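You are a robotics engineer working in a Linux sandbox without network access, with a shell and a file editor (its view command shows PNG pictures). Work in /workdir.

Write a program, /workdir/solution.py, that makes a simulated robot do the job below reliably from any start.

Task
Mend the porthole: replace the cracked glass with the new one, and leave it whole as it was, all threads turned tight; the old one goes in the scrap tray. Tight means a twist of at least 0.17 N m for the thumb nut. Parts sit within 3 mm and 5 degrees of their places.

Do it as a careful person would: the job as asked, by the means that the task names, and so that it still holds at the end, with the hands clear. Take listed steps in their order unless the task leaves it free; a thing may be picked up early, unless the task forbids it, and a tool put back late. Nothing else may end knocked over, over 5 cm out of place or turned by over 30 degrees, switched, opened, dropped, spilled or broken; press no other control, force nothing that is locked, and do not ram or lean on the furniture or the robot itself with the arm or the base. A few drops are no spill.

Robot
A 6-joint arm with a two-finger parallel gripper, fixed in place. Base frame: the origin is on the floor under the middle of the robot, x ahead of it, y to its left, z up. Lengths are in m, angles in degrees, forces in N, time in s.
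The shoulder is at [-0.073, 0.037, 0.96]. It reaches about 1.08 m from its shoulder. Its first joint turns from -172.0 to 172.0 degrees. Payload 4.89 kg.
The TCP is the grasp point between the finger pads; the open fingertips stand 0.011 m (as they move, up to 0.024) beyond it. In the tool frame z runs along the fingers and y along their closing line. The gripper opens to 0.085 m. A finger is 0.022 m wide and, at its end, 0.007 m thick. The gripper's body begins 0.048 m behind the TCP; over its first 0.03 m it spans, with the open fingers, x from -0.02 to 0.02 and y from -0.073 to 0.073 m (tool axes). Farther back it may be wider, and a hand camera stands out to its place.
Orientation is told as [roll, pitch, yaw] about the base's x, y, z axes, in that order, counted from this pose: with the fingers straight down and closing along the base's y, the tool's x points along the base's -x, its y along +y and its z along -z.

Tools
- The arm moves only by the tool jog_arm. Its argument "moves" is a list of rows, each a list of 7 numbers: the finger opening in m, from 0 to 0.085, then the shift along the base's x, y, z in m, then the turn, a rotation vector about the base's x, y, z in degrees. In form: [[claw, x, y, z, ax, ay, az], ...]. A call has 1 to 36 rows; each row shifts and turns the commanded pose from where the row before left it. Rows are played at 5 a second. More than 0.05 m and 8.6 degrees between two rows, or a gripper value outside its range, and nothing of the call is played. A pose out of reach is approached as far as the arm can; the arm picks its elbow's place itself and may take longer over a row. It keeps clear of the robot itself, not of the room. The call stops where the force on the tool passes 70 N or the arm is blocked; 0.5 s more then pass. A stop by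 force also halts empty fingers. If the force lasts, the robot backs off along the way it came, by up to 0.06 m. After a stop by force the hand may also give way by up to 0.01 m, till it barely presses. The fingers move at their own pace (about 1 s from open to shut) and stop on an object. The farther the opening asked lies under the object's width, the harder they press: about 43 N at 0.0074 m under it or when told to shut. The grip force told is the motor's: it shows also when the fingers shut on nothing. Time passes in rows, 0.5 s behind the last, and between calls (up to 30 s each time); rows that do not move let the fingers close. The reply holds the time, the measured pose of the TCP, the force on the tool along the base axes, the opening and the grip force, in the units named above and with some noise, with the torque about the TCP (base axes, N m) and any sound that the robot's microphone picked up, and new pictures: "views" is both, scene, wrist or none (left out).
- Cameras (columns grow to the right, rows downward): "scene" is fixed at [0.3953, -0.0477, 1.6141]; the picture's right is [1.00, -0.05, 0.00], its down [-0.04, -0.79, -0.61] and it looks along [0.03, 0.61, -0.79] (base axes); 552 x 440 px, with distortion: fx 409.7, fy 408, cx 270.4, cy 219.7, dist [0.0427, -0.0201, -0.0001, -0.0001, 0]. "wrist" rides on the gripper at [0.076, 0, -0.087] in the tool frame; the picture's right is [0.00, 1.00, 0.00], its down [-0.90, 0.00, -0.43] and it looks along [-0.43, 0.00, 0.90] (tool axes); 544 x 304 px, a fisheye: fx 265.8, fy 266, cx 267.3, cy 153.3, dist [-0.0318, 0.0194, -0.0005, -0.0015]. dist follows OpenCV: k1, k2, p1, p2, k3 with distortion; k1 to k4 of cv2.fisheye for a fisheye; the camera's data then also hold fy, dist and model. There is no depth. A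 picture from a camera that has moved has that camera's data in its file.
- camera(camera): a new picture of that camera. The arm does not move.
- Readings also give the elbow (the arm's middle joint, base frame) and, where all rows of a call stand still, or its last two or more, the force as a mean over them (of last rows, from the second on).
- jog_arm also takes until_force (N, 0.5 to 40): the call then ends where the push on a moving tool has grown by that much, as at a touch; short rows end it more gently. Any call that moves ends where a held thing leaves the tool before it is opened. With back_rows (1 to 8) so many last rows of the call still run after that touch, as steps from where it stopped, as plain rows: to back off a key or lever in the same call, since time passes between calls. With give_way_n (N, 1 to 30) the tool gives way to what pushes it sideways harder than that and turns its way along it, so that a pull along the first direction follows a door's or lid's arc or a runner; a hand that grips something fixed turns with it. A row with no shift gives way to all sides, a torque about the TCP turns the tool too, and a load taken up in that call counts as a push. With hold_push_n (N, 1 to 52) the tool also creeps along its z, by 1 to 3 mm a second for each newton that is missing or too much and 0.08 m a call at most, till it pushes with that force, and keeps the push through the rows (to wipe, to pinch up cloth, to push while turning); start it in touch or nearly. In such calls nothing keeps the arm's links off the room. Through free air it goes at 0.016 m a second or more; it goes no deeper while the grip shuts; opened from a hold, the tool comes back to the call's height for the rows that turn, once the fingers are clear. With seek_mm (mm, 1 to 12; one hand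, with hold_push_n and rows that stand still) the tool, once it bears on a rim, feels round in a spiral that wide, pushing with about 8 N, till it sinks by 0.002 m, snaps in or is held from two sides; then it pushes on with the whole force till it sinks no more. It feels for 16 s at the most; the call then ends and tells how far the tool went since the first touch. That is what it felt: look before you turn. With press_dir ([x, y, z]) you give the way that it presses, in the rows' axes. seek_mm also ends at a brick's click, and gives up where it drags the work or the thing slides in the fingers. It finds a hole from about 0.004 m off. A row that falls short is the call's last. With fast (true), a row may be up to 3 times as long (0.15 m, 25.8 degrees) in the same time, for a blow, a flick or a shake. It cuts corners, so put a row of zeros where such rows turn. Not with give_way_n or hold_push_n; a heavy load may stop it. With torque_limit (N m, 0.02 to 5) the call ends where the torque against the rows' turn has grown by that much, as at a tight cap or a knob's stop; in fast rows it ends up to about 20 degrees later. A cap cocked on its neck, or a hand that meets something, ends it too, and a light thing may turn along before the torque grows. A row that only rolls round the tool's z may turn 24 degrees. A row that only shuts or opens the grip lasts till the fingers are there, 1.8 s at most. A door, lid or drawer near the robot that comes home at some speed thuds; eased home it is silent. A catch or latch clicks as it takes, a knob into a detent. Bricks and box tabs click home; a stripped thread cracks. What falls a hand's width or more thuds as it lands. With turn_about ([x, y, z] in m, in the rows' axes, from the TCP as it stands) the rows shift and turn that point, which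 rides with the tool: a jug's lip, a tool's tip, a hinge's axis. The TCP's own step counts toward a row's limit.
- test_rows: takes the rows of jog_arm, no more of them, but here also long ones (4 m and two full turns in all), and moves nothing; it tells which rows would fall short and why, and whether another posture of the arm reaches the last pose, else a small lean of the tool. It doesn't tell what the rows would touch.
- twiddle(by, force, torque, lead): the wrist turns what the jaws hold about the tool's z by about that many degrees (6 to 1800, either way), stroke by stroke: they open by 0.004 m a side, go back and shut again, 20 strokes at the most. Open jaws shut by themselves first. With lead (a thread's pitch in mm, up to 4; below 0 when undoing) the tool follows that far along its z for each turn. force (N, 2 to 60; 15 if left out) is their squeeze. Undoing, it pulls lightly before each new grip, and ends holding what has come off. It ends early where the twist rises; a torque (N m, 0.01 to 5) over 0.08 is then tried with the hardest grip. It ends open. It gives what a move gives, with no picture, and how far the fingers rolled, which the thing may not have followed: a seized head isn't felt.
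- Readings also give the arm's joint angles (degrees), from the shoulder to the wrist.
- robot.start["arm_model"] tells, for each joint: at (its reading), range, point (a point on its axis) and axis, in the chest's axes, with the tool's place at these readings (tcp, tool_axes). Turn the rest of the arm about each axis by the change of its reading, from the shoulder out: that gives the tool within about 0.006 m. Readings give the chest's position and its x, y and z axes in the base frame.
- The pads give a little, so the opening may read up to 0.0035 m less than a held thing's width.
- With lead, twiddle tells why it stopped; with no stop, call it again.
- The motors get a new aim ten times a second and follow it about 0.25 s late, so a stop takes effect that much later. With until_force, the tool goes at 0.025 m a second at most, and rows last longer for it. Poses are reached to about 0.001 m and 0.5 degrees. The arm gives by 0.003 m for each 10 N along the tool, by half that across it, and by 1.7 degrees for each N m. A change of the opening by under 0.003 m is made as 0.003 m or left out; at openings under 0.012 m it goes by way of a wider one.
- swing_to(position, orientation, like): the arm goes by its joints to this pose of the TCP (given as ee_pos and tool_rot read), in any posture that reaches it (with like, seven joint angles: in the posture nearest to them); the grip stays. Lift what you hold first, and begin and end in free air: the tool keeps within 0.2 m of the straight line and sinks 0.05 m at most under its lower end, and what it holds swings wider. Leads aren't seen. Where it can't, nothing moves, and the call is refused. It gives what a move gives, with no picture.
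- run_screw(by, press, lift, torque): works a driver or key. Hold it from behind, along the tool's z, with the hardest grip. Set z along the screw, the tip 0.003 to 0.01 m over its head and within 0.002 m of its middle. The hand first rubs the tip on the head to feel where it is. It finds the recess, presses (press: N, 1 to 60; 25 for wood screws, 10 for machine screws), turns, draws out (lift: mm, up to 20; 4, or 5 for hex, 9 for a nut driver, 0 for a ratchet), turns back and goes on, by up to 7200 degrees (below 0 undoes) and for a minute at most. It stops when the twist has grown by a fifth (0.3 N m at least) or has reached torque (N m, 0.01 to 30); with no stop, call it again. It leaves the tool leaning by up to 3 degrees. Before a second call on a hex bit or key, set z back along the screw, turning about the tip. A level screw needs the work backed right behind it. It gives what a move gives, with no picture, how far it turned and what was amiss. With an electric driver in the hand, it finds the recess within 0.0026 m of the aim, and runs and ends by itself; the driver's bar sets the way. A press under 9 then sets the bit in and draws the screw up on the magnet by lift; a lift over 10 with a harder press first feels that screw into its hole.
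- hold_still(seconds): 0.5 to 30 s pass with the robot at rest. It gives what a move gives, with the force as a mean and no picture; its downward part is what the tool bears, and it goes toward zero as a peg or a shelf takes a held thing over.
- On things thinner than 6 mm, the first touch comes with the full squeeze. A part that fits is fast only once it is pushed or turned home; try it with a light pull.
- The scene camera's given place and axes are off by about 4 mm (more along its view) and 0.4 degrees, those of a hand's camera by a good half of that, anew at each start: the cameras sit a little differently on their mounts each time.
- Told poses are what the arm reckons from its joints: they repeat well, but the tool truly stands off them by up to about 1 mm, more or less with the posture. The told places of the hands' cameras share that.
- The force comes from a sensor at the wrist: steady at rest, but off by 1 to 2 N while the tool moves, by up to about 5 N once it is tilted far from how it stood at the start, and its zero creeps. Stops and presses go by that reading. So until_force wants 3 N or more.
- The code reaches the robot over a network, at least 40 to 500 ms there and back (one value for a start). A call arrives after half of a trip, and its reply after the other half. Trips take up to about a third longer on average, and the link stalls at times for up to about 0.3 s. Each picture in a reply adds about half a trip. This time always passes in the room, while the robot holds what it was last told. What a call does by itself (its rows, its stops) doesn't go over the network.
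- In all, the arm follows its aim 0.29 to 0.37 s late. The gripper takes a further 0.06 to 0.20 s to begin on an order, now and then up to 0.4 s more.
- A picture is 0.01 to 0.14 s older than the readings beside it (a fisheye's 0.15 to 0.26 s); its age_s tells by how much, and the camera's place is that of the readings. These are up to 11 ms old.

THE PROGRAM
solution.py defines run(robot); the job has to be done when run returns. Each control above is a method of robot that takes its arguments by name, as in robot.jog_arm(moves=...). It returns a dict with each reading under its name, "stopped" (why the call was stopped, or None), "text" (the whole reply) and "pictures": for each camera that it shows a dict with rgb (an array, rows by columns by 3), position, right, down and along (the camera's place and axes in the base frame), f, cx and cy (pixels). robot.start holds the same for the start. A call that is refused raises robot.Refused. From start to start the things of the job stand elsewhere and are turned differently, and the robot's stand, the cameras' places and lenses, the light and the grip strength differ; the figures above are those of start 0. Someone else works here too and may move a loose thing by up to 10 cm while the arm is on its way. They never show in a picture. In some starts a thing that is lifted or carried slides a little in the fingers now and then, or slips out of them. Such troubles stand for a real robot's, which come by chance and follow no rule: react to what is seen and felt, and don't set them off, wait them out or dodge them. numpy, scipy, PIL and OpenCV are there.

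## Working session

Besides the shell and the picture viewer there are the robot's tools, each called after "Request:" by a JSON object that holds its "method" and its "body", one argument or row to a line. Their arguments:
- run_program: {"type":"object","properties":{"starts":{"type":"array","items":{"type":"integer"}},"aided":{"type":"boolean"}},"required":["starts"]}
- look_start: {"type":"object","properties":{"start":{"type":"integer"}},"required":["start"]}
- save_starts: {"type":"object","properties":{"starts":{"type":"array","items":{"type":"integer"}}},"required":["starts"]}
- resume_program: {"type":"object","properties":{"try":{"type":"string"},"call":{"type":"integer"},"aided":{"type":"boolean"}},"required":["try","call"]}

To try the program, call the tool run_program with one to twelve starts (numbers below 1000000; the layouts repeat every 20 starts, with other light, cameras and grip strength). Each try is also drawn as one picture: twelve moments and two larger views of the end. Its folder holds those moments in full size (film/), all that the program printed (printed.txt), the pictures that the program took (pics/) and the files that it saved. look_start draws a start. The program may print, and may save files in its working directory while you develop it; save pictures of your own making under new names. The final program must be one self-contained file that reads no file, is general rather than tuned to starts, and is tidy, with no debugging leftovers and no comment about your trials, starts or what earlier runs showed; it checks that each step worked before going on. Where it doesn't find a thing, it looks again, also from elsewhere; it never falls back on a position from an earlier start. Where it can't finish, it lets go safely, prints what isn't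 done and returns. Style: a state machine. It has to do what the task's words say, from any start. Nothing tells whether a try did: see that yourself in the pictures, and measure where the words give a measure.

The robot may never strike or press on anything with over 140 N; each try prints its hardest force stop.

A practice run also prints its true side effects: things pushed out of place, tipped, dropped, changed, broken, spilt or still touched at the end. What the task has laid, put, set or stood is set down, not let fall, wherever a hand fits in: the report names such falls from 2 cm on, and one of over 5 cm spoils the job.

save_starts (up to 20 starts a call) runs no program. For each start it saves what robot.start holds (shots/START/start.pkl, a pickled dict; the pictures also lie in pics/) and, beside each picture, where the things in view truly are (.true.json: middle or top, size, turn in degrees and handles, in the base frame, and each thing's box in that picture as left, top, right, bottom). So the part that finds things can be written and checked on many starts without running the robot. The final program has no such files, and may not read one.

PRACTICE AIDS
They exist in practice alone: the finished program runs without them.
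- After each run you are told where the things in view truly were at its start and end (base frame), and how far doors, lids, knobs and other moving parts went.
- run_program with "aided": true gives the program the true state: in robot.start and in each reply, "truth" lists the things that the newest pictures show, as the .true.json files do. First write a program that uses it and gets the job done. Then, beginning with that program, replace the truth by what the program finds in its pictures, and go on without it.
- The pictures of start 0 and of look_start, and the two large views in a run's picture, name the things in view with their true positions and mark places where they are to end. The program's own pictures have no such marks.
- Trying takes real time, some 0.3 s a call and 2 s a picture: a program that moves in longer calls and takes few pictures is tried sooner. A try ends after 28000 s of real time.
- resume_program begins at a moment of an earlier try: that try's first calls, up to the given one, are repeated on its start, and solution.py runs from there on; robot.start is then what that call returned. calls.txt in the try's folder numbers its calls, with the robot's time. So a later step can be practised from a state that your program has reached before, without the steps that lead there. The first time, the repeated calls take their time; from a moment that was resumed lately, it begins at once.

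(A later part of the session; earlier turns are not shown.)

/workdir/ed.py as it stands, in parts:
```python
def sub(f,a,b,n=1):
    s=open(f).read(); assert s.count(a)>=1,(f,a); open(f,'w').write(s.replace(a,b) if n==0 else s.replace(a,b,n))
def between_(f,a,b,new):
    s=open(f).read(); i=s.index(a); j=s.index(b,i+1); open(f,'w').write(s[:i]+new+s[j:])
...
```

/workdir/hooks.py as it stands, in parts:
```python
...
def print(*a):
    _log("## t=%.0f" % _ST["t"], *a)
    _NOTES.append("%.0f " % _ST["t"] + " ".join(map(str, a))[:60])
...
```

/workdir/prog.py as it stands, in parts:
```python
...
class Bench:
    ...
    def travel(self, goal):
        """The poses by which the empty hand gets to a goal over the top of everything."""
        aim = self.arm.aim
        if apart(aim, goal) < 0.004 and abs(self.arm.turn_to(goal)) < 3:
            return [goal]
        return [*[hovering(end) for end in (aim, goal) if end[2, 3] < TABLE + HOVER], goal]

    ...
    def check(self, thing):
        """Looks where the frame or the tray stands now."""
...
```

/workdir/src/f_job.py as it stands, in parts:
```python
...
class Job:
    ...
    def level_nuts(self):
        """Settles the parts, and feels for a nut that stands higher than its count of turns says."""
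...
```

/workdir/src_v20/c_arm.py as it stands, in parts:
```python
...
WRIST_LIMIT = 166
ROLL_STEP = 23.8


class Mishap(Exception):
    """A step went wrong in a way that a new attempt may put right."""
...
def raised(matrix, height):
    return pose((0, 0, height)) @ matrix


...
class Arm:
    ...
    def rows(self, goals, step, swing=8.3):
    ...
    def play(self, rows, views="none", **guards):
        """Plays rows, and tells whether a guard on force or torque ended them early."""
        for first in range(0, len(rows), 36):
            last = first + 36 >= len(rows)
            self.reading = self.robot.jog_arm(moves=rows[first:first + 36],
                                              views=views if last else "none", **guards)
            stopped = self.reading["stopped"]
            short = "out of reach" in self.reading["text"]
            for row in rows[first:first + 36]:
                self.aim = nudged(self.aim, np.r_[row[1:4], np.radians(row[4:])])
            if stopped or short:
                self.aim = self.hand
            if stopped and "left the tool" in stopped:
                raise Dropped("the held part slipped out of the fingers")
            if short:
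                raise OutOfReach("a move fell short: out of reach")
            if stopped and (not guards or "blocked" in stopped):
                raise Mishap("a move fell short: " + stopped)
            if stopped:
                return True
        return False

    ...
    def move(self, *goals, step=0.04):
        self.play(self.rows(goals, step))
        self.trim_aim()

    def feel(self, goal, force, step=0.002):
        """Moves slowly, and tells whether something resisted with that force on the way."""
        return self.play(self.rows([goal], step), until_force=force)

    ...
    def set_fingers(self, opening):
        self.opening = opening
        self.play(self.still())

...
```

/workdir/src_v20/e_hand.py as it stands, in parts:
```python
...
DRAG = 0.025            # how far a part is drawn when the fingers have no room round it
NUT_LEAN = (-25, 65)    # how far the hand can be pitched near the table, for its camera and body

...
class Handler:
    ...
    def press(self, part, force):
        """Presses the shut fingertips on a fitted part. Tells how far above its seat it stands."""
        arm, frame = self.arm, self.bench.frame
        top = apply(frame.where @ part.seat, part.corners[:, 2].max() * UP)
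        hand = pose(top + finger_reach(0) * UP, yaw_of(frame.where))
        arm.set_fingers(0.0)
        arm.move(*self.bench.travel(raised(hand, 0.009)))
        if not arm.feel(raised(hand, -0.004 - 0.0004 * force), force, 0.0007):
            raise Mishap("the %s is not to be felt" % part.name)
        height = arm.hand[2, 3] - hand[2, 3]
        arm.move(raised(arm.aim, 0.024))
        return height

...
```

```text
truly, at the start (base frame, m): porthole frame middle [0.481, 0.461, 0.774], turned -89.0 degrees; glass middle [0.613, 0.342, 0.758], turned 90.0 degrees; porthole gasket middle [0.481, 0.461, 0.783], turned -89.0 degrees; porthole bezel middle [0.493, 0.461, 0.792], turned -89.0 degrees; porthole guard middle [0.493, 0.461, 0.806], turned -89.0 degrees; thumb nut middle [0.528, 0.462, 0.807], turned -89.0 degrees; thumb nut middle [0.457, 0.501, 0.807], turned -89.0 degrees; thumb nut middle [0.458, 0.42, 0.807], turned -89.0 degrees; cracked glass middle [0.481, 0.461, 0.776], turned -89.0 degrees; scrap top [0.551, 0.642, 0.744], turned -89.0 degrees; white lead middle [0.648, 0.07, 0.743]; white plug middle [0.546, 0.055, 0.746], turned -90.0 degrees; red plug middle [0.548, 0.025, 0.746], turned -90.0 degrees; red lead middle [0.648, 0.01, 0.743]; white plug middle [0.546, 0.085, 0.746], turned -90.0 degrees; red plug middle [0.548, -0.005, 0.746], turned -90.0 degrees
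truly, at the end (base frame, m): porthole frame middle [0.481, 0.463, 0.774], turned -89.0 degrees; glass middle [0.481, 0.463, 0.776], turned 3.0 degrees; porthole gasket middle [0.481, 0.463, 0.783], turned -88.0 degrees; porthole bezel middle [0.493, 0.464, 0.792], turned -88.0 degrees; porthole guard middle [0.492, 0.464, 0.806], turned -87.0 degrees; thumb nut middle [0.527, 0.464, 0.807], turned 89.0 degrees; thumb nut middle [0.456, 0.503, 0.807], turned -105.0 degrees; thumb nut middle [0.458, 0.422, 0.807], turned 30.0 degrees; cracked glass middle [0.551, 0.643, 0.752], turned -89.0 degrees; scrap top [0.551, 0.642, 0.744], turned -89.0 degrees; scrap tray middle [0.551, 0.642, 0.756], turned -89.0 degrees; porthole parts board middle [0.625, 0.23, 0.745], turned -90.0 degrees; duster middle [0.648, 0.819, 0.76], its own corners [[0.53, 0.824, 0.741], [0.651, 0.878, 0.741], [0.76, 0.739, 0.765], [0.728, 0.833, 0.758]], 21% lying open
fit bezel: the held part slipped out of the fingers
press home: the guard is not to be felt
press home: the guard is not to be felt
press home: the guard is not to be felt
press home: the guard is not to be felt
press home: the guard is not to be felt
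press home: the guard is not to be felt
press home: the guard is not to be felt
press home: the guard is not to be felt
fit nuts: the second nut does not go home
fit nuts: the third nut does not go home
The nuts hold at least 0.17, 0.16 and 0.26 N m.
The nuts hold at least 0.22, 0.22 and 0.32 N m.
Done: the porthole has its new glass and is tight; the old glass is in the tray.

start 528: the program ran to its end; ended at 2713 s after 1002 calls; force stops 0; side effects: none; picture: runs/041_start528/film.png
truly, at the start (base frame, m): porthole frame middle [0.722, 0.415, 0.774], turned -79.0 degrees; glass middle [0.65, 0.243, 0.758], turned -75.0 degrees; porthole gasket middle [0.722, 0.415, 0.783], turned -79.0 degrees; porthole bezel middle [0.733, 0.417, 0.792], turned -79.0 degrees; porthole guard middle [0.733, 0.417, 0.806], turned -79.0 degrees; thumb nut middle [0.768, 0.424, 0.807], turned -79.0 degrees; thumb nut middle [0.691, 0.451, 0.807], turned -79.0 degrees; thumb nut middle [0.706, 0.371, 0.807], turned -79.0 degrees; cracked glass middle [0.721, 0.415, 0.776], turned -79.0 degrees; scrap top [0.665, 0.61, 0.744], turned -82.0 degrees; red plug middle [0.598, -0.025, 0.746], turned -90.0 degrees; red plug middle [0.598, -0.055, 0.746], turned -90.0 degrees; white plug middle [0.596, 0.005, 0.746], turned -90.0 degrees; orange plug middle [0.598, -0.085, 0.746], turned -90.0 degrees; white plug middle [0.596, 0.035, 0.746], turned -90.0 degrees; orange plug middle [0.598, -0.115, 0.746], turned -90.0 degrees
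truly, at the end (base frame, m): porthole frame middle [0.724, 0.416, 0.774], turned -79.0 degrees; glass middle [0.724, 0.416, 0.776], turned -79.0 degrees; porthole gasket middle [0.725, 0.416, 0.783], turned -79.0 degrees; porthole bezel middle [0.736, 0.418, 0.792], turned -79.0 degrees; porthole guard middle [0.736, 0.418, 0.806], turned -79.0 degrees; thumb nut middle [0.826, 0.304, 0.747], turned -56.0 degrees; thumb nut middle [0.593, 0.447, 0.747], turned -54.0 degrees; thumb nut middle [0.609, 0.368, 0.747], turned -34.0 degrees; cracked glass middle [0.665, 0.611, 0.752], turned 7.0 degrees; scrap top [0.665, 0.61, 0.744], turned -82.0 degrees; leaflet middle [0.97, 0.436, 0.873], turned -87.0 degrees; scrap tray middle [0.665, 0.61, 0.756], turned -82.0 degrees; porthole parts board middle [0.675, 0.18, 0.745], turned -90.0 degrees; duster middle [0.698, 0.769, 0.76], its own corners [[0.58, 0.774, 0.741], [0.701, 0.828, 0.741], [0.81, 0.689, 0.765], [0.778, 0.783, 0.758]], 21% lying open
not to be felt
press home: the guard is not to be felt
press home: the guard is not to be felt
press home: the guard is not to be felt
press home: the guard is not to be felt
press home: the guard is not to be felt
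press home: the guard is not to be felt
press home: the guard is not to be felt
press home: the guard is not to be felt
press home: the guard is not to be felt
press home: the guard is not to be felt
press home: the guard is not to be felt
press home: the guard is not to be felt
press home: the guard is not to be felt
press home: the guard is not to be felt
press home: the guard is not to be felt
press home: the guard is not to be felt
press home: the guard is not to be felt
press home: the guard is not to be felt
press home: the guard is not to be felt
press home: the guard is not to be felt
press home: the guard is not to be felt
press home: the guard is not to be felt
press home: the guard is not to be felt
press home: the guard is not to be felt
press home: the guard is not to be felt
press home: the guard is not to be felt
press home: the guard is not to be felt
press home: the guard is not to be felt
press home: the guard is not to be felt
press home: the guard is not to be felt
press home: the guard is not to be felt
press home: the guard is not to be felt
press home: the guard is not to be felt
press home: the guard is not to be felt
press home: the guard is not to be felt
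press home: the guard is not to be felt
press home: the guard is not to be felt
press home: the guard is not to be felt
press home: the guard is not to be felt
press home: the guard is not to be felt
press home: the guard is not to be felt
press home: the guard is not to be felt
press home: the guard is not to be felt
press home: the guard is not to be felt
press home: the guard is not to be felt
press home: the guard is not to be felt
press home: the guard is not to be felt
press home: the guard is not to be felt
press home: the guard is not to be felt
press home: the guard is not to be felt
press home: the guard is not to be felt
press home: the guard is not to be felt
press home: the guard is not to be felt
press home: the guard is not to be felt
press home: the guard is not to be felt
press home: the guard is not to be felt
press home: the guard is not to be felt
press home: the guard is not to be felt
press home: the guard is not to be felt
press home: the guard is not to be felt
press home: the guard is not to be felt
Not done: press home, fit nuts, tighten nuts

start 529: the program ran to its end; ended at 3011 s after 1002 calls; force stops 0; side effects: none; picture: runs/041_start529/film.png
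truly, at the start (base frame, m): porthole frame middle [0.623, 0.471, 0.774], turned -100.0 degrees; glass middle [0.626, 0.318, 0.758], turned 102.0 degrees; porthole gasket middle [0.623, 0.471, 0.783], turned -100.0 degrees; porthole bezel middle [0.634, 0.468, 0.792], turned -100.0 degrees; porthole guard middle [0.634, 0.468, 0.806], turned -100.0 degrees; thumb nut middle [0.669, 0.462, 0.807], turned -100.0 degrees; thumb nut middle [0.607, 0.515, 0.807], turned -100.0 degrees; thumb nut middle [0.592, 0.435, 0.807], turned -100.0 degrees; cracked glass middle [0.623, 0.471, 0.776], turned -100.0 degrees; scrap top [0.591, 0.675, 0.744], turned -83.0 degrees
truly, at the end (base frame, m): porthole frame middle [0.625, 0.472, 0.774], turned -100.0 degrees; glass middle [0.625, 0.472, 0.776], turned 97.0 degrees; porthole gasket middle [0.625, 0.472, 0.783], turned -98.0 degrees; porthole bezel middle [0.637, 0.47, 0.792], turned -100.0 degrees; porthole guard middle [0.637, 0.469, 0.806], turned -100.0 degrees; thumb nut middle [0.751, 0.455, 0.747], turned -58.0 degrees; thumb nut middle [0.511, 0.527, 0.747], turned -75.0 degrees; thumb nut middle [0.494, 0.44, 0.747], turned -57.0 degrees; cracked glass middle [0.592, 0.675, 0.752], turned -84.0 degrees; scrap top [0.591, 0.675, 0.744], turned -83.0 degrees; scrap tray middle [0.591, 0.675, 0.756], turned -83.0 degrees; leaflet middle [0.918, 0.49, 0.873], turned -89.0 degrees; porthole parts board middle [0.665, 0.236, 0.745], turned -90.0 degrees; duster middle [0.698, 0.819, 0.76], its own corners [[0.58, 0.824, 0.741], [0.701, 0.878, 0.741], [0.81, 0.739, 0.765], [0.778, 0.833, 0.758]], 21% lying open; white plug middle [0.596, 0.085, 0.746], turned -90.0 degrees
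not to be felt
press home: the guard is not to be felt
press home: the guard is not to be felt
press home: the guard is not to be felt
press home: the guard is not to be felt
press home: the guard is not to be felt
press home: the guard is not to be felt
press home: the guard is not to be felt
press home: the guard is not to be felt
press home: the guard is not to be felt
press home: the guard is not to be felt
press home: the guard is not to be felt
press home: the guard is not to be felt
press home: the guard is not to be felt
press home: the guard is not to be felt
press home: the guard is not to be felt
press home: the guard is not to be felt
press home: the guard is not to be felt
press home: the guard is not to be felt
press home: the guard is not to be felt
press home: the guard is not to be felt
press home: the guard is not to be felt
press home: the guard is not to be felt
press home: the guard is not to be felt
press home: the guard is not to be felt
press home: the guard is not to be felt
press home: the guard is not to be felt
press home: the guard is not to be felt
press home: the guard is not to be felt
press home: the guard is not to be felt
press home: the guard is not to be felt
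press home: the guard is not to be felt
press home: the guard is not to be felt
press home: the guard is not to be felt
press home: the guard is not to be felt
press home: the guard is not to be felt
press home: the guard is not to be felt
press home: the guard is not to be felt
press home: the guard is not to be felt
press home: the guard is not to be felt
press home: the guard is not to be felt
press home: the guard is not to be felt
press home: the guard is not to be felt
press home: the guard is not to be felt
press home: the guard is not to be felt
press home: the guard is not to be felt
press home: the guard is not to be felt
press home: the guard is not to be felt
press home: the guard is not to be felt
press home: the guard is not to be felt
press home: the guard is not to be felt
press home: the guard is not to be felt
press home: the guard is not to be felt
press home: the guard is not to be felt
press home: the guard is not to be felt
press home: the guard is not to be felt
press home: the guard is not to be felt
press home: the guard is not to be felt
press home: the guard is not to be felt
press home: the guard is not to be felt
press home: the guard is not to be felt
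press home: the guard is not to be felt
Not done: press home, fit nuts, tighten nuts

start 530: the program ran to its end; ended at 2631 s after 1002 calls; force stops 0; side effects: none; picture: runs/041_start530/film.png
truly, at the start (base frame, m): porthole frame middle [0.708, 0.461, 0.774], turned -97.0 degrees; glass middle [0.543, 0.343, 0.757], turned 120.0 degrees; porthole gasket middle [0.708, 0.461, 0.783], turned -97.0 degrees; porthole bezel middle [0.719, 0.459, 0.792], turned -97.0 degrees; porthole guard middle [0.719, 0.459, 0.806], turned -97.0 degrees; thumb nut middle [0.754, 0.455, 0.807], turned -97.0 degrees; thumb nut middle [0.689, 0.504, 0.807], turned -97.0 degrees; thumb nut middle [0.68, 0.423, 0.807], turned -97.0 degrees; cracked glass middle [0.707, 0.461, 0.776], turned -97.0 degrees; scrap top [0.573, 0.67, 0.744], turned -103.0 degrees; porthole parts board middle [0.625, 0.23, 0.745], turned -90.0 degrees; white plug middle [0.546, 0.085, 0.746], turned -90.0 degrees; white plug middle [0.546, 0.055, 0.746], turned -90.0 degrees; scrap tray middle [0.573, 0.67, 0.756], turned -103.0 degrees
truly, at the end (base frame, m): porthole frame middle [0.71, 0.462, 0.774], turned -96.0 degrees; glass middle [0.709, 0.461, 0.776], turned 27.0 degrees; porthole gasket middle [0.71, 0.462, 0.783], turned -94.0 degrees; porthole bezel middle [0.722, 0.461, 0.792], turned -96.0 degrees; porthole guard middle [0.721, 0.46, 0.806], turned -97.0 degrees; thumb nut middle [0.779, 0.333, 0.747], turned -52.0 degrees; thumb nut middle [0.651, 0.589, 0.747], turned -52.0 degrees; thumb nut middle [0.587, 0.452, 0.747], turned -55.0 degrees; cracked glass middle [0.573, 0.67, 0.752], turned -103.0 degrees; scrap top [0.573, 0.67, 0.744],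 turned -103.0 degrees; leaflet middle [0.925, 0.405, 0.873], turned -88.0 degrees; scrap tray middle [0.573, 0.67, 0.756], turned -103.0 degrees; porthole parts board middle [0.625, 0.23, 0.745], turned -90.0 degrees; duster middle [0.648, 0.819, 0.76], its own corners [[0.53, 0.824, 0.741], [0.651, 0.878, 0.741], [0.76, 0.739, 0.765], [0.728, 0.833, 0.758]], 21% lying open
not to be felt
press home: the guard is not to be felt
press home: the guard is not to be felt
press home: the guard is not to be felt
press home: the guard is not to be felt
press home: the guard is not to be felt
press home: the guard is not to be felt
press home: the guard is not to be felt
press home: the guard is not to be felt
press home: the guard is not to be felt
press home: the guard is not to be felt
press home: the guard is not to be felt
press home: the guard is not to be felt
press home: the guard is not to be felt
press home: the guard is not to be felt
press home: the guard is not to be felt
press home: the guard is not to be felt
press home: the guard is not to be felt
press home: the guard is not to be felt
press home: the guard is not to be felt
press home: the guard is not to be felt
press home: the guard is not to be felt
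press home: the guard is not to be felt
press home: the guard is not to be felt
press home: the guard is not to be felt
press home: the guard is not to be felt
press home: the guard is not to be felt
press home: the guard is not to be felt
press home: the guard is not to be felt
press home: the guard is not to be felt
press home: the guard is not to be felt
press home: the guard is not to be felt
press home: the guard is not to be felt
press home: the guard is not to be felt
press home: the guard is not to be felt
press home: the guard is not to be felt
press home: the guard is not to be felt
press home: the guard is not to be felt
press home: the guard is not to be felt
press home: the guard is not to be felt
press home: the guard is not to be felt
press home: the guard is not to be felt
press home: the guard is not to be felt
press home: the guard is not to be felt
press home: the guard is not to be felt
press home: the guard is not to be felt
press home: the guard is not to be felt
press home: the guard is not to be felt
press home: the guard is not to be felt
press home: the guard is not to be felt
press home: the guard is not to be felt
press home: the guard is not to be felt
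press home: the guard is not to be felt
press home: the guard is not to be felt
press home: the guard is not to be felt
press home: the guard is not to be felt
press home: the guard is not to be felt
press home: the guard is not to be felt
press home: the guard is not to be felt
press home: the guard is not to be felt
press home: the guard is not to be felt
press home: the guard is not to be felt
Not done: press home, fit nuts, tighten nuts

start 531: the program ran to its end; ended at 2920 s after 1023 calls; force stops 0; side effects: none; picture: runs/041_start531/film.png
truly, at the start (base frame, m): porthole frame middle [0.533, 0.475, 0.774], turned -91.0 degrees; glass middle [0.576, 0.344, 0.757], turned 107.0 degrees; porthole gasket middle [0.533, 0.475, 0.783], turned -91.0 degrees; porthole bezel middle [0.545, 0.475, 0.792], turned -91.0 degrees; porthole guard middle [0.545, 0.475, 0.806], turned -91.0 degrees; thumb nut middle [0.58, 0.475, 0.807], turned -91.0 degrees; thumb nut middle [0.51, 0.517, 0.807], turned -91.0 degrees; thumb nut middle [0.509, 0.435, 0.807], turned -91.0 degrees; cracked glass middle [0.533, 0.475, 0.776], turned -91.0 degrees; scrap top [0.534, 0.684, 0.744], turned -101.0 degrees; scrap tray middle [0.534, 0.684, 0.756], turned -101.0 degrees
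truly, at the end (base frame, m): porthole frame middle [0.535, 0.477, 0.774], turned -91.0 degrees; glass middle [0.535, 0.476, 0.776], turned 16.0 degrees; porthole gasket middle [0.536, 0.477, 0.783], turned -91.0 degrees; porthole bezel middle [0.548, 0.477, 0.792], turned -91.0 degrees; porthole guard middle [0.547, 0.476, 0.806], turned -91.0 degrees; thumb nut middle [0.661, 0.476, 0.747], turned -48.0 degrees; thumb nut middle [0.476, 0.596, 0.747], turned -75.0 degrees; thumb nut middle [0.477, 0.356, 0.747], turned -47.0 degrees; cracked glass middle [0.533, 0.694, 0.752], turned 82.0 degrees; scrap top [0.534, 0.694, 0.744], turned -102.0 degrees; scrap tray middle [0.534, 0.694, 0.756], turned -102.0 degrees; porthole parts board middle [0.625, 0.23, 0.745], turned -90.0 degrees; leaflet middle [0.906, 0.466, 0.873], turned -89.0 degrees; duster middle [0.648, 0.819, 0.76], its own corners [[0.53, 0.824, 0.741], [0.651, 0.878, 0.741], [0.76, 0.739, 0.765], [0.728, 0.833, 0.758]], 21% lying open; white plug middle [0.546, 0.085, 0.746], turned -90.0 degrees
not to be felt
press home: the guard is not to be felt
press home: the guard is not to be felt
press home: the guard is not to be felt
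press home: the guard is not to be felt
press home: the guard is not to be felt
press home: the guard is not to be felt
press home: the guard is not to be felt
press home: the guard is not to be felt
press home: the guard is not to be felt
press home: the guard is not to be felt
press home: the guard is not to be felt
press home: the guard is not to be felt
press home: the guard is not to be felt
press home: the guard is not to be felt
press home: the guard is not to be felt
press home: the guard is not to be felt
press home: the guard is not to be felt
press home: the guard is not to be felt
press home: the guard is not to be felt
press home: the guard is not to be felt
press home: the guard is not to be felt
press home: the guard is not to be felt
press home: the guard is not to be felt
press home: the guard is not to be felt
press home: the guard is not to be felt
press home: the guard is not to be felt
press home: the guard is not to be felt
press home: the guard is not to be felt
press home: the guard is not to be felt
press home: the guard is not to be felt
press home: the guard is not to be felt
press home: the guard is not to be felt
press home: the guard is not to be felt
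press home: the guard is not to be felt
press home: the guard is not to be felt
press home: the guard is not to be felt
press home: the guard is not to be felt
press home: the guard is not to be felt
press home: the guard is not to be felt
press home: the guard is not to be felt
press home: the guard is not to be felt
press home: the guard is not to be felt
press home: the guard is not to be felt
press home: the guard is not to be felt
press home: the guard is not to be felt
press home: the guard is not to be felt
press home: the guard is not to be felt
press home: the guard is not to be felt
press home: the guard is not to be felt
press home: the guard is not to be felt
press home: the guard is not to be felt
press home: the guard is not to be felt
press home: the guard is not to be felt
press home: the guard is not to be felt
press home: the guard is not to be felt
press home: the guard is not to be felt
press home: the guard is not to be felt
press home: the guard is not to be felt
press home: the guard is not to be felt
press home: the guard is not to be felt
press home: the guard is not to be felt
Not done: press home, fit nuts, tighten nuts

start 532: the program ran to its end; ended at 2926 s after 1032 calls; force stops 0; side effects: none; picture: runs/041_start532/film.png
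truly, at the start (base frame, m): porthole frame middle [0.641, 0.427, 0.774], turned -85.0 degrees; glass middle [0.651, 0.276, 0.758], turned -47.0 degrees; porthole gasket middle [0.641, 0.427, 0.783], turned -85.0 degrees; porthole bezel middle [0.653, 0.428, 0.792], turned -85.0 degrees; porthole guard middle [0.653, 0.428, 0.806], turned -85.0 degrees; thumb nut middle [0.688, 0.431, 0.807], turned -85.0 degrees; thumb nut middle [0.615, 0.466, 0.807], turned -85.0 degrees; thumb nut middle [0.621, 0.385, 0.807], turned -85.0 degrees; cracked glass middle [0.641, 0.427, 0.776], turned -85.0 degrees; scrap top [0.619, 0.616, 0.744], turned -97.0 degrees; porthole parts board middle [0.643, 0.196, 0.745], turned -94.0 degrees; white plug middle [0.546, 0.035, 0.746], turned -90.0 degrees; white plug middle [0.546, 0.005, 0.746], turned -90.0 degrees; red plug middle [0.548, -0.025, 0.746], turned -90.0 degrees; white lead middle [0.648, 0.02, 0.743]; red plug middle [0.548, -0.055, 0.746], turned -90.0 degrees
truly, at the end (base frame, m): porthole frame middle [0.644, 0.429, 0.774], turned -85.0 degrees; glass middle [0.644, 0.428, 0.776], turned -43.0 degrees; porthole gasket middle [0.644, 0.428, 0.783], turned -85.0 degrees; porthole bezel middle [0.657, 0.43, 0.792], turned -85.0 degrees; porthole guard middle [0.656, 0.43, 0.806], turned -85.0 degrees; thumb nut middle [0.778, 0.413, 0.747], turned -57.0 degrees; thumb nut middle [0.522, 0.437, 0.747], turned -50.0 degrees; thumb nut middle [0.521, 0.388, 0.747], turned -55.0 degrees; cracked glass middle [0.62, 0.623, 0.752], turned -179.0 degrees; scrap top [0.619, 0.623, 0.744], turned -96.0 degrees; scrap tray middle [0.619, 0.623, 0.756], turned -96.0 degrees; leaflet middle [0.916, 0.396, 0.873],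 turned -88.0 degrees; porthole parts board middle [0.643, 0.196, 0.745], turned -94.0 degrees; duster middle [0.648, 0.769, 0.76], its own corners [[0.53, 0.774, 0.741], [0.651, 0.828, 0.741], [0.76, 0.689, 0.765], [0.728, 0.783, 0.758]], 21% lying open
not to be felt
press home: the guard is not to be felt
press home: the guard is not to be felt
press home: the guard is not to be felt
press home: the guard is not to be felt
press home: the guard is not to be felt
press home: the guard is not to be felt
press home: the guard is not to be felt
press home: the guard is not to be felt
press home: the guard is not to be felt
press home: the guard is not to be felt
press home: the guard is not to be felt
press home: the guard is not to be felt
press home: the guard is not to be felt
press home: the guard is not to be felt
press home: the guard is not to be felt
press home: the guard is not to be felt
press home: the guard is not to be felt
press home: the guard is not to be felt
press home: the guard is not to be felt
press home: the guard is not to be felt
press home: the guard is not to be felt
press home: the guard is not to be felt
press home: the guard is not to be felt
press home: the guard is not to be felt
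press home: the guard is not to be felt
press home: the guard is not to be felt
press home: the guard is not to be felt
press home: the guard is not to be felt
press home: the guard is not to be felt
press home: the guard is not to be felt
press home: the guard is not to be felt
press home: the guard is not to be felt
press home: the guard is not to be felt
press home: the guard is not to be felt
press home: the guard is not to be felt
press home: the guard is not to be felt
press home: the guard is not to be felt
press home: the guard is not to be felt
press home: the guard is not to be felt
press home: the guard is not to be felt
press home: the guard is not to be felt
press home: the guard is not to be felt
press home: the guard is not to be felt
press home: the guard is not to be felt
press home: the guard is not to be felt
press home: the guard is not to be felt
press home: the guard is not to be felt
press home: the guard is not to be felt
press home: the guard is not to be felt
press home: the guard is not to be felt
press home: the guard is not to be felt
press home: the guard is not to be felt
press home: the guard is not to be felt
press home: the guard is not to be felt
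press home: the guard is not to be felt
press home: the guard is not to be felt
press home: the guard is not to be felt
press home: the guard is not to be felt
press home: the guard is not to be felt
press home: the guard is not to be felt
press home: the guard is not to be felt
Not done: press home, fit nuts, tighten nuts

start 533: the program ran to its end; ended at 1289 s after 529 calls; force stops 0; side effects: none; picture: runs/041_start533/film.png
truly, at the start (base frame, m): porthole frame middle [0.465, 0.461, 0.774], turned -98.0 degrees; glass middle [0.578, 0.311, 0.758], turned 36.0 degrees; porthole gasket middle [0.465, 0.461, 0.783], turned -98.0 degrees; porthole bezel middle [0.477, 0.46, 0.792], turned -98.0 degrees; porthole guard middle [0.477, 0.46, 0.806], turned -98.0 degrees; thumb nut middle [0.511, 0.455, 0.807], turned -98.0 degrees; thumb nut middle [0.447, 0.505, 0.807], turned -98.0 degrees; thumb nut middle [0.436, 0.424, 0.807], turned -98.0 degrees; cracked glass middle [0.465, 0.461, 0.776], turned -98.0 degrees; scrap top [0.623, 0.669, 0.744], turned -108.0 degrees
truly, at the end (base frame, m): porthole frame middle [0.464, 0.462, 0.774], turned -98.0 degrees; glass middle [0.464, 0.461, 0.776], turned 28.0 degrees; porthole gasket middle [0.465, 0.462, 0.783], turned -98.0 degrees; porthole bezel middle [0.476, 0.46, 0.792], turned -97.0 degrees; porthole guard middle [0.476, 0.46, 0.806], turned -97.0 degrees; thumb nut middle [0.511, 0.455, 0.807], turned 81.0 degrees; thumb nut middle [0.446, 0.505, 0.807], turned 110.0 degrees; thumb nut middle [0.435, 0.424, 0.807], turned 98.0 degrees; cracked glass middle [0.623, 0.67, 0.752], turned -22.0 degrees; scrap top [0.623, 0.669, 0.744], turned -108.0 degrees;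 scrap tray middle [0.623, 0.669, 0.756], turned -108.0 degrees; porthole parts board middle [0.625, 0.23, 0.745], turned -90.0 degrees; leaflet middle [0.883, 0.489, 0.873], turned -82.0 degrees; white plug middle [0.546, 0.085, 0.746], turned -90.0 degrees; duster middle [0.648, 0.819, 0.76], its own corners [[0.53, 0.824, 0.741], [0.651, 0.878, 0.741], [0.76, 0.739, 0.765], [0.728, 0.833, 0.758]], 21% lying open
press home: the guard is not to be felt
press home: the guard is not to be felt
The nuts hold at least 0.21, 0.19 and 0.21 N m.
Done: the porthole has its new glass and is tight; the old glass is in the tray.

start 534: the program ran to its end; ended at 2819 s after 1008 calls; force stops 0; side effects: none; picture: runs/041_start534/film.png
truly, at the start (base frame, m): porthole frame middle [0.626, 0.568, 0.774], turned -89.0 degrees; glass middle [0.678, 0.424, 0.758], turned -135.0 degrees; porthole gasket middle [0.626, 0.568, 0.783], turned -89.0 degrees; porthole bezel middle [0.637, 0.568, 0.792], turned -89.0 degrees; porthole guard middle [0.637, 0.568, 0.806], turned -89.0 degrees; thumb nut middle [0.673, 0.568, 0.807], turned -89.0 degrees; thumb nut middle [0.601, 0.608, 0.807], turned -89.0 degrees; thumb nut middle [0.603, 0.526, 0.807], turned -89.0 degrees; cracked glass middle [0.625, 0.568, 0.776], turned -89.0 degrees; scrap top [0.591, 0.764, 0.744], turned -63.0 degrees; white plug middle [0.546, 0.185, 0.746], turned -90.0 degrees; white plug middle [0.546, 0.155, 0.746], turned -90.0 degrees; red plug middle [0.548, 0.125, 0.746], turned -90.0 degrees; red plug middle [0.548, 0.095, 0.746], turned -90.0 degrees; porthole parts board middle [0.625, 0.33, 0.745], turned -90.0 degrees; orange plug middle [0.548, 0.065, 0.746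], turned -90.0 degrees
truly, at the end (base frame, m): porthole frame middle [0.627, 0.569, 0.774], turned -89.0 degrees; glass middle [0.628, 0.568, 0.776], turned -132.0 degrees; porthole gasket middle [0.628, 0.569, 0.783], turned -87.0 degrees; porthole bezel middle [0.64, 0.57, 0.792], turned -89.0 degrees; porthole guard middle [0.639, 0.569, 0.806], turned -89.0 degrees; thumb nut middle [0.504, 0.569, 0.747], turned -46.0 degrees; thumb nut middle [0.505, 0.616, 0.747], turned -47.0 degrees; thumb nut middle [0.505, 0.52, 0.747], turned -45.0 degrees; cracked glass middle [0.573, 0.756, 0.752], turned -63.0 degrees; scrap top [0.591, 0.764, 0.744], turned -63.0 degrees; scrap tray middle [0.591, 0.764, 0.756], turned -63.0 degrees; porthole parts board middle [0.625, 0.33, 0.745], turned -90.0 degrees; leaflet middle [0.892, 0.414, 0.873], turned -99.0 degrees; duster middle [0.648, 0.919, 0.76], its own corners [[0.53, 0.924, 0.741], [0.651, 0.978, 0.741], [0.76, 0.839, 0.765], [0.728, 0.933, 0.758]], 21% lying open; white plug middle [0.546, 0.185, 0.746], turned -90.0 degrees
not to be felt
press home: the guard is not to be felt
press home: the guard is not to be felt
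press home: the guard is not to be felt
press home: the guard is not to be felt
press home: the guard is not to be felt
press home: the guard is not to be felt
press home: the guard is not to be felt
press home: the guard is not to be felt
press home: the guard is not to be felt
press home: the guard is not to be felt
press home: the guard is not to be felt
press home: the guard is not to be felt
press home: the guard is not to be felt
press home: the guard is not to be felt
press home: the guard is not to be felt
press home: the guard is not to be felt
press home: the guard is not to be felt
press home: the guard is not to be felt
press home: the guard is not to be felt
press home: the guard is not to be felt
press home: the guard is not to be felt
press home: the guard is not to be felt
press home: the guard is not to be felt
press home: the guard is not to be felt
press home: the guard is not to be felt
press home: the guard is not to be felt
press home: the guard is not to be felt
press home: the guard is not to be felt
press home: the guard is not to be felt
press home: the guard is not to be felt
press home: the guard is not to be felt
press home: the guard is not to be felt
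press home: the guard is not to be felt
press home: the guard is not to be felt
press home: the guard is not to be felt
press home: the guard is not to be felt
press home: the guard is not to be felt
press home: the guard is not to be felt
press home: the guard is not to be felt
press home: the guard is not to be felt
press home: the guard is not to be felt
press home: the guard is not to be felt
press home: the guard is not to be felt
press home: the guard is not to be felt
press home: the guard is not to be felt
press home: the guard is not to be felt
press home: the guard is not to be felt
press home: the guard is not to be felt
press home: the guard is not to be felt
press home: the guard is not to be felt
press home: the guard is not to be felt
press home: the guard is not to be felt
press home: the guard is not to be felt
press home: the guard is not to be felt
press home: the guard is not to be felt
press home: the guard is not to be felt
press home: the guard is not to be felt
press home: the guard is not to be felt
press home: the guard is not to be felt
press home: the guard is not to be felt
press home: the guard is not to be felt
Not done: press home, fit nuts, tighten nuts

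start 535: the program ran to its end; ended at 2750 s after 1002 calls; force stops 0; side effects: none; picture: runs/041_start535/film.png
truly, at the start (base frame, m): porthole frame middle [0.637, 0.472, 0.774], turned -95.0 degrees; glass middle [0.673, 0.3, 0.758], turned -155.0 degrees; porthole gasket middle [0.637, 0.472, 0.783], turned -95.0 degrees; porthole bezel middle [0.649, 0.471, 0.792], turned -95.0 degrees; porthole guard middle [0.649, 0.471, 0.806], turned -95.0 degrees; thumb nut middle [0.684, 0.468, 0.807], turned -95.0 degrees; thumb nut middle [0.617, 0.515, 0.807], turned -95.0 degrees; thumb nut middle [0.61, 0.434, 0.807], turned -95.0 degrees; cracked glass middle [0.637, 0.472, 0.776], turned -95.0 degrees; scrap top [0.592, 0.66, 0.744], turned -109.0 degrees; porthole parts board middle [0.654, 0.241, 0.745], turned -89.0 degrees; white plug middle [0.546, 0.085, 0.746], turned -90.0 degrees; white plug middle [0.546, 0.055, 0.746], turned -90.0 degrees; red plug middle [0.548, 0.025, 0.746], turned -90.0 degrees; white lead middle [0.648, 0.07, 0.743]; red plug middle [0.548, -0.005, 0.746], turned -90.0 degrees
truly, at the end (base frame, m): porthole frame middle [0.639, 0.474, 0.774], turned -95.0 degrees; glass middle [0.638, 0.473, 0.776], turned -155.0 degrees; porthole gasket middle [0.639, 0.473, 0.783], turned -93.0 degrees; porthole bezel middle [0.651, 0.473, 0.792], turned -95.0 degrees; porthole guard middle [0.651, 0.472, 0.806], turned -95.0 degrees; thumb nut middle [0.764, 0.432, 0.747], turned -51.0 degrees; thumb nut middle [0.516, 0.512, 0.747], turned -51.0 degrees; thumb nut middle [0.516, 0.465, 0.747], turned -49.0 degrees; cracked glass middle [0.592, 0.66, 0.752], turned -19.0 degrees; scrap top [0.592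, 0.66, 0.744], turned -109.0 degrees; scrap tray middle [0.592, 0.66, 0.756], turned -109.0 degrees; leaflet middle [0.904, 0.422, 0.873], turned -87.0 degrees; porthole parts board middle [0.654, 0.241, 0.745], turned -89.0 degrees; duster middle [0.648, 0.819, 0.76], its own corners [[0.53, 0.824, 0.741], [0.651, 0.878, 0.741], [0.76, 0.739, 0.765], [0.728, 0.833, 0.758]], 21% lying open
not to be felt
press home: the guard is not to be felt
press home: the guard is not to be felt
press home: the guard is not to be felt
press home: the guard is not to be felt
press home: the guard is not to be felt
press home: the guard is not to be felt
press home: the guard is not to be felt
press home: the guard is not to be felt
press home: the guard is not to be felt
press home: the guard is not to be felt
press home: the guard is not to be felt
press home: the guard is not to be felt
press home: the guard is not to be felt
press home: the guard is not to be felt
press home: the guard is not to be felt
press home: the guard is not to be felt
press home: the guard is not to be felt
press home: the guard is not to be felt
press home: the guard is not to be felt
press home: the guard is not to be felt
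press home: the guard is not to be felt
press home: the guard is not to be felt
press home: the guard is not to be felt
press home: the guard is not to be felt
press home: the guard is not to be felt
press home: the guard is not to be felt
press home: the guard is not to be felt
press home: the guard is not to be felt
press home: the guard is not to be felt
press home: the guard is not to be felt
press home: the guard is not to be felt
press home: the guard is not to be felt
press home: the guard is not to be felt
press home: the guard is not to be felt
press home: the guard is not to be felt
press home: the guard is not to be felt
press home: the guard is not to be felt
press home: the guard is not to be felt
press home: the guard is not to be felt
press home: the guard is not to be felt
press home: the guard is not to be felt
press home: the guard is not to be felt
press home: the guard is not to be felt
press home: the guard is not to be felt
press home: the guard is not to be felt
press home: the guard is not to be felt
press home: the guard is not to be felt
press home: the guard is not to be felt
press home: the guard is not to be felt
press home: the guard is not to be felt
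press home: the guard is not to be felt
press home: the guard is not to be felt
press home: the guard is not to be felt
press home: the guard is not to be felt
press home: the guard is not to be felt
press home: the guard is not to be felt
press home: the guard is not to be felt
press home: the guard is not to be felt
press home: the guard is not to be felt
press home: the guard is not to be felt
press home: the guard is not to be felt
Not done: press home, fit nuts, tighten nuts
```

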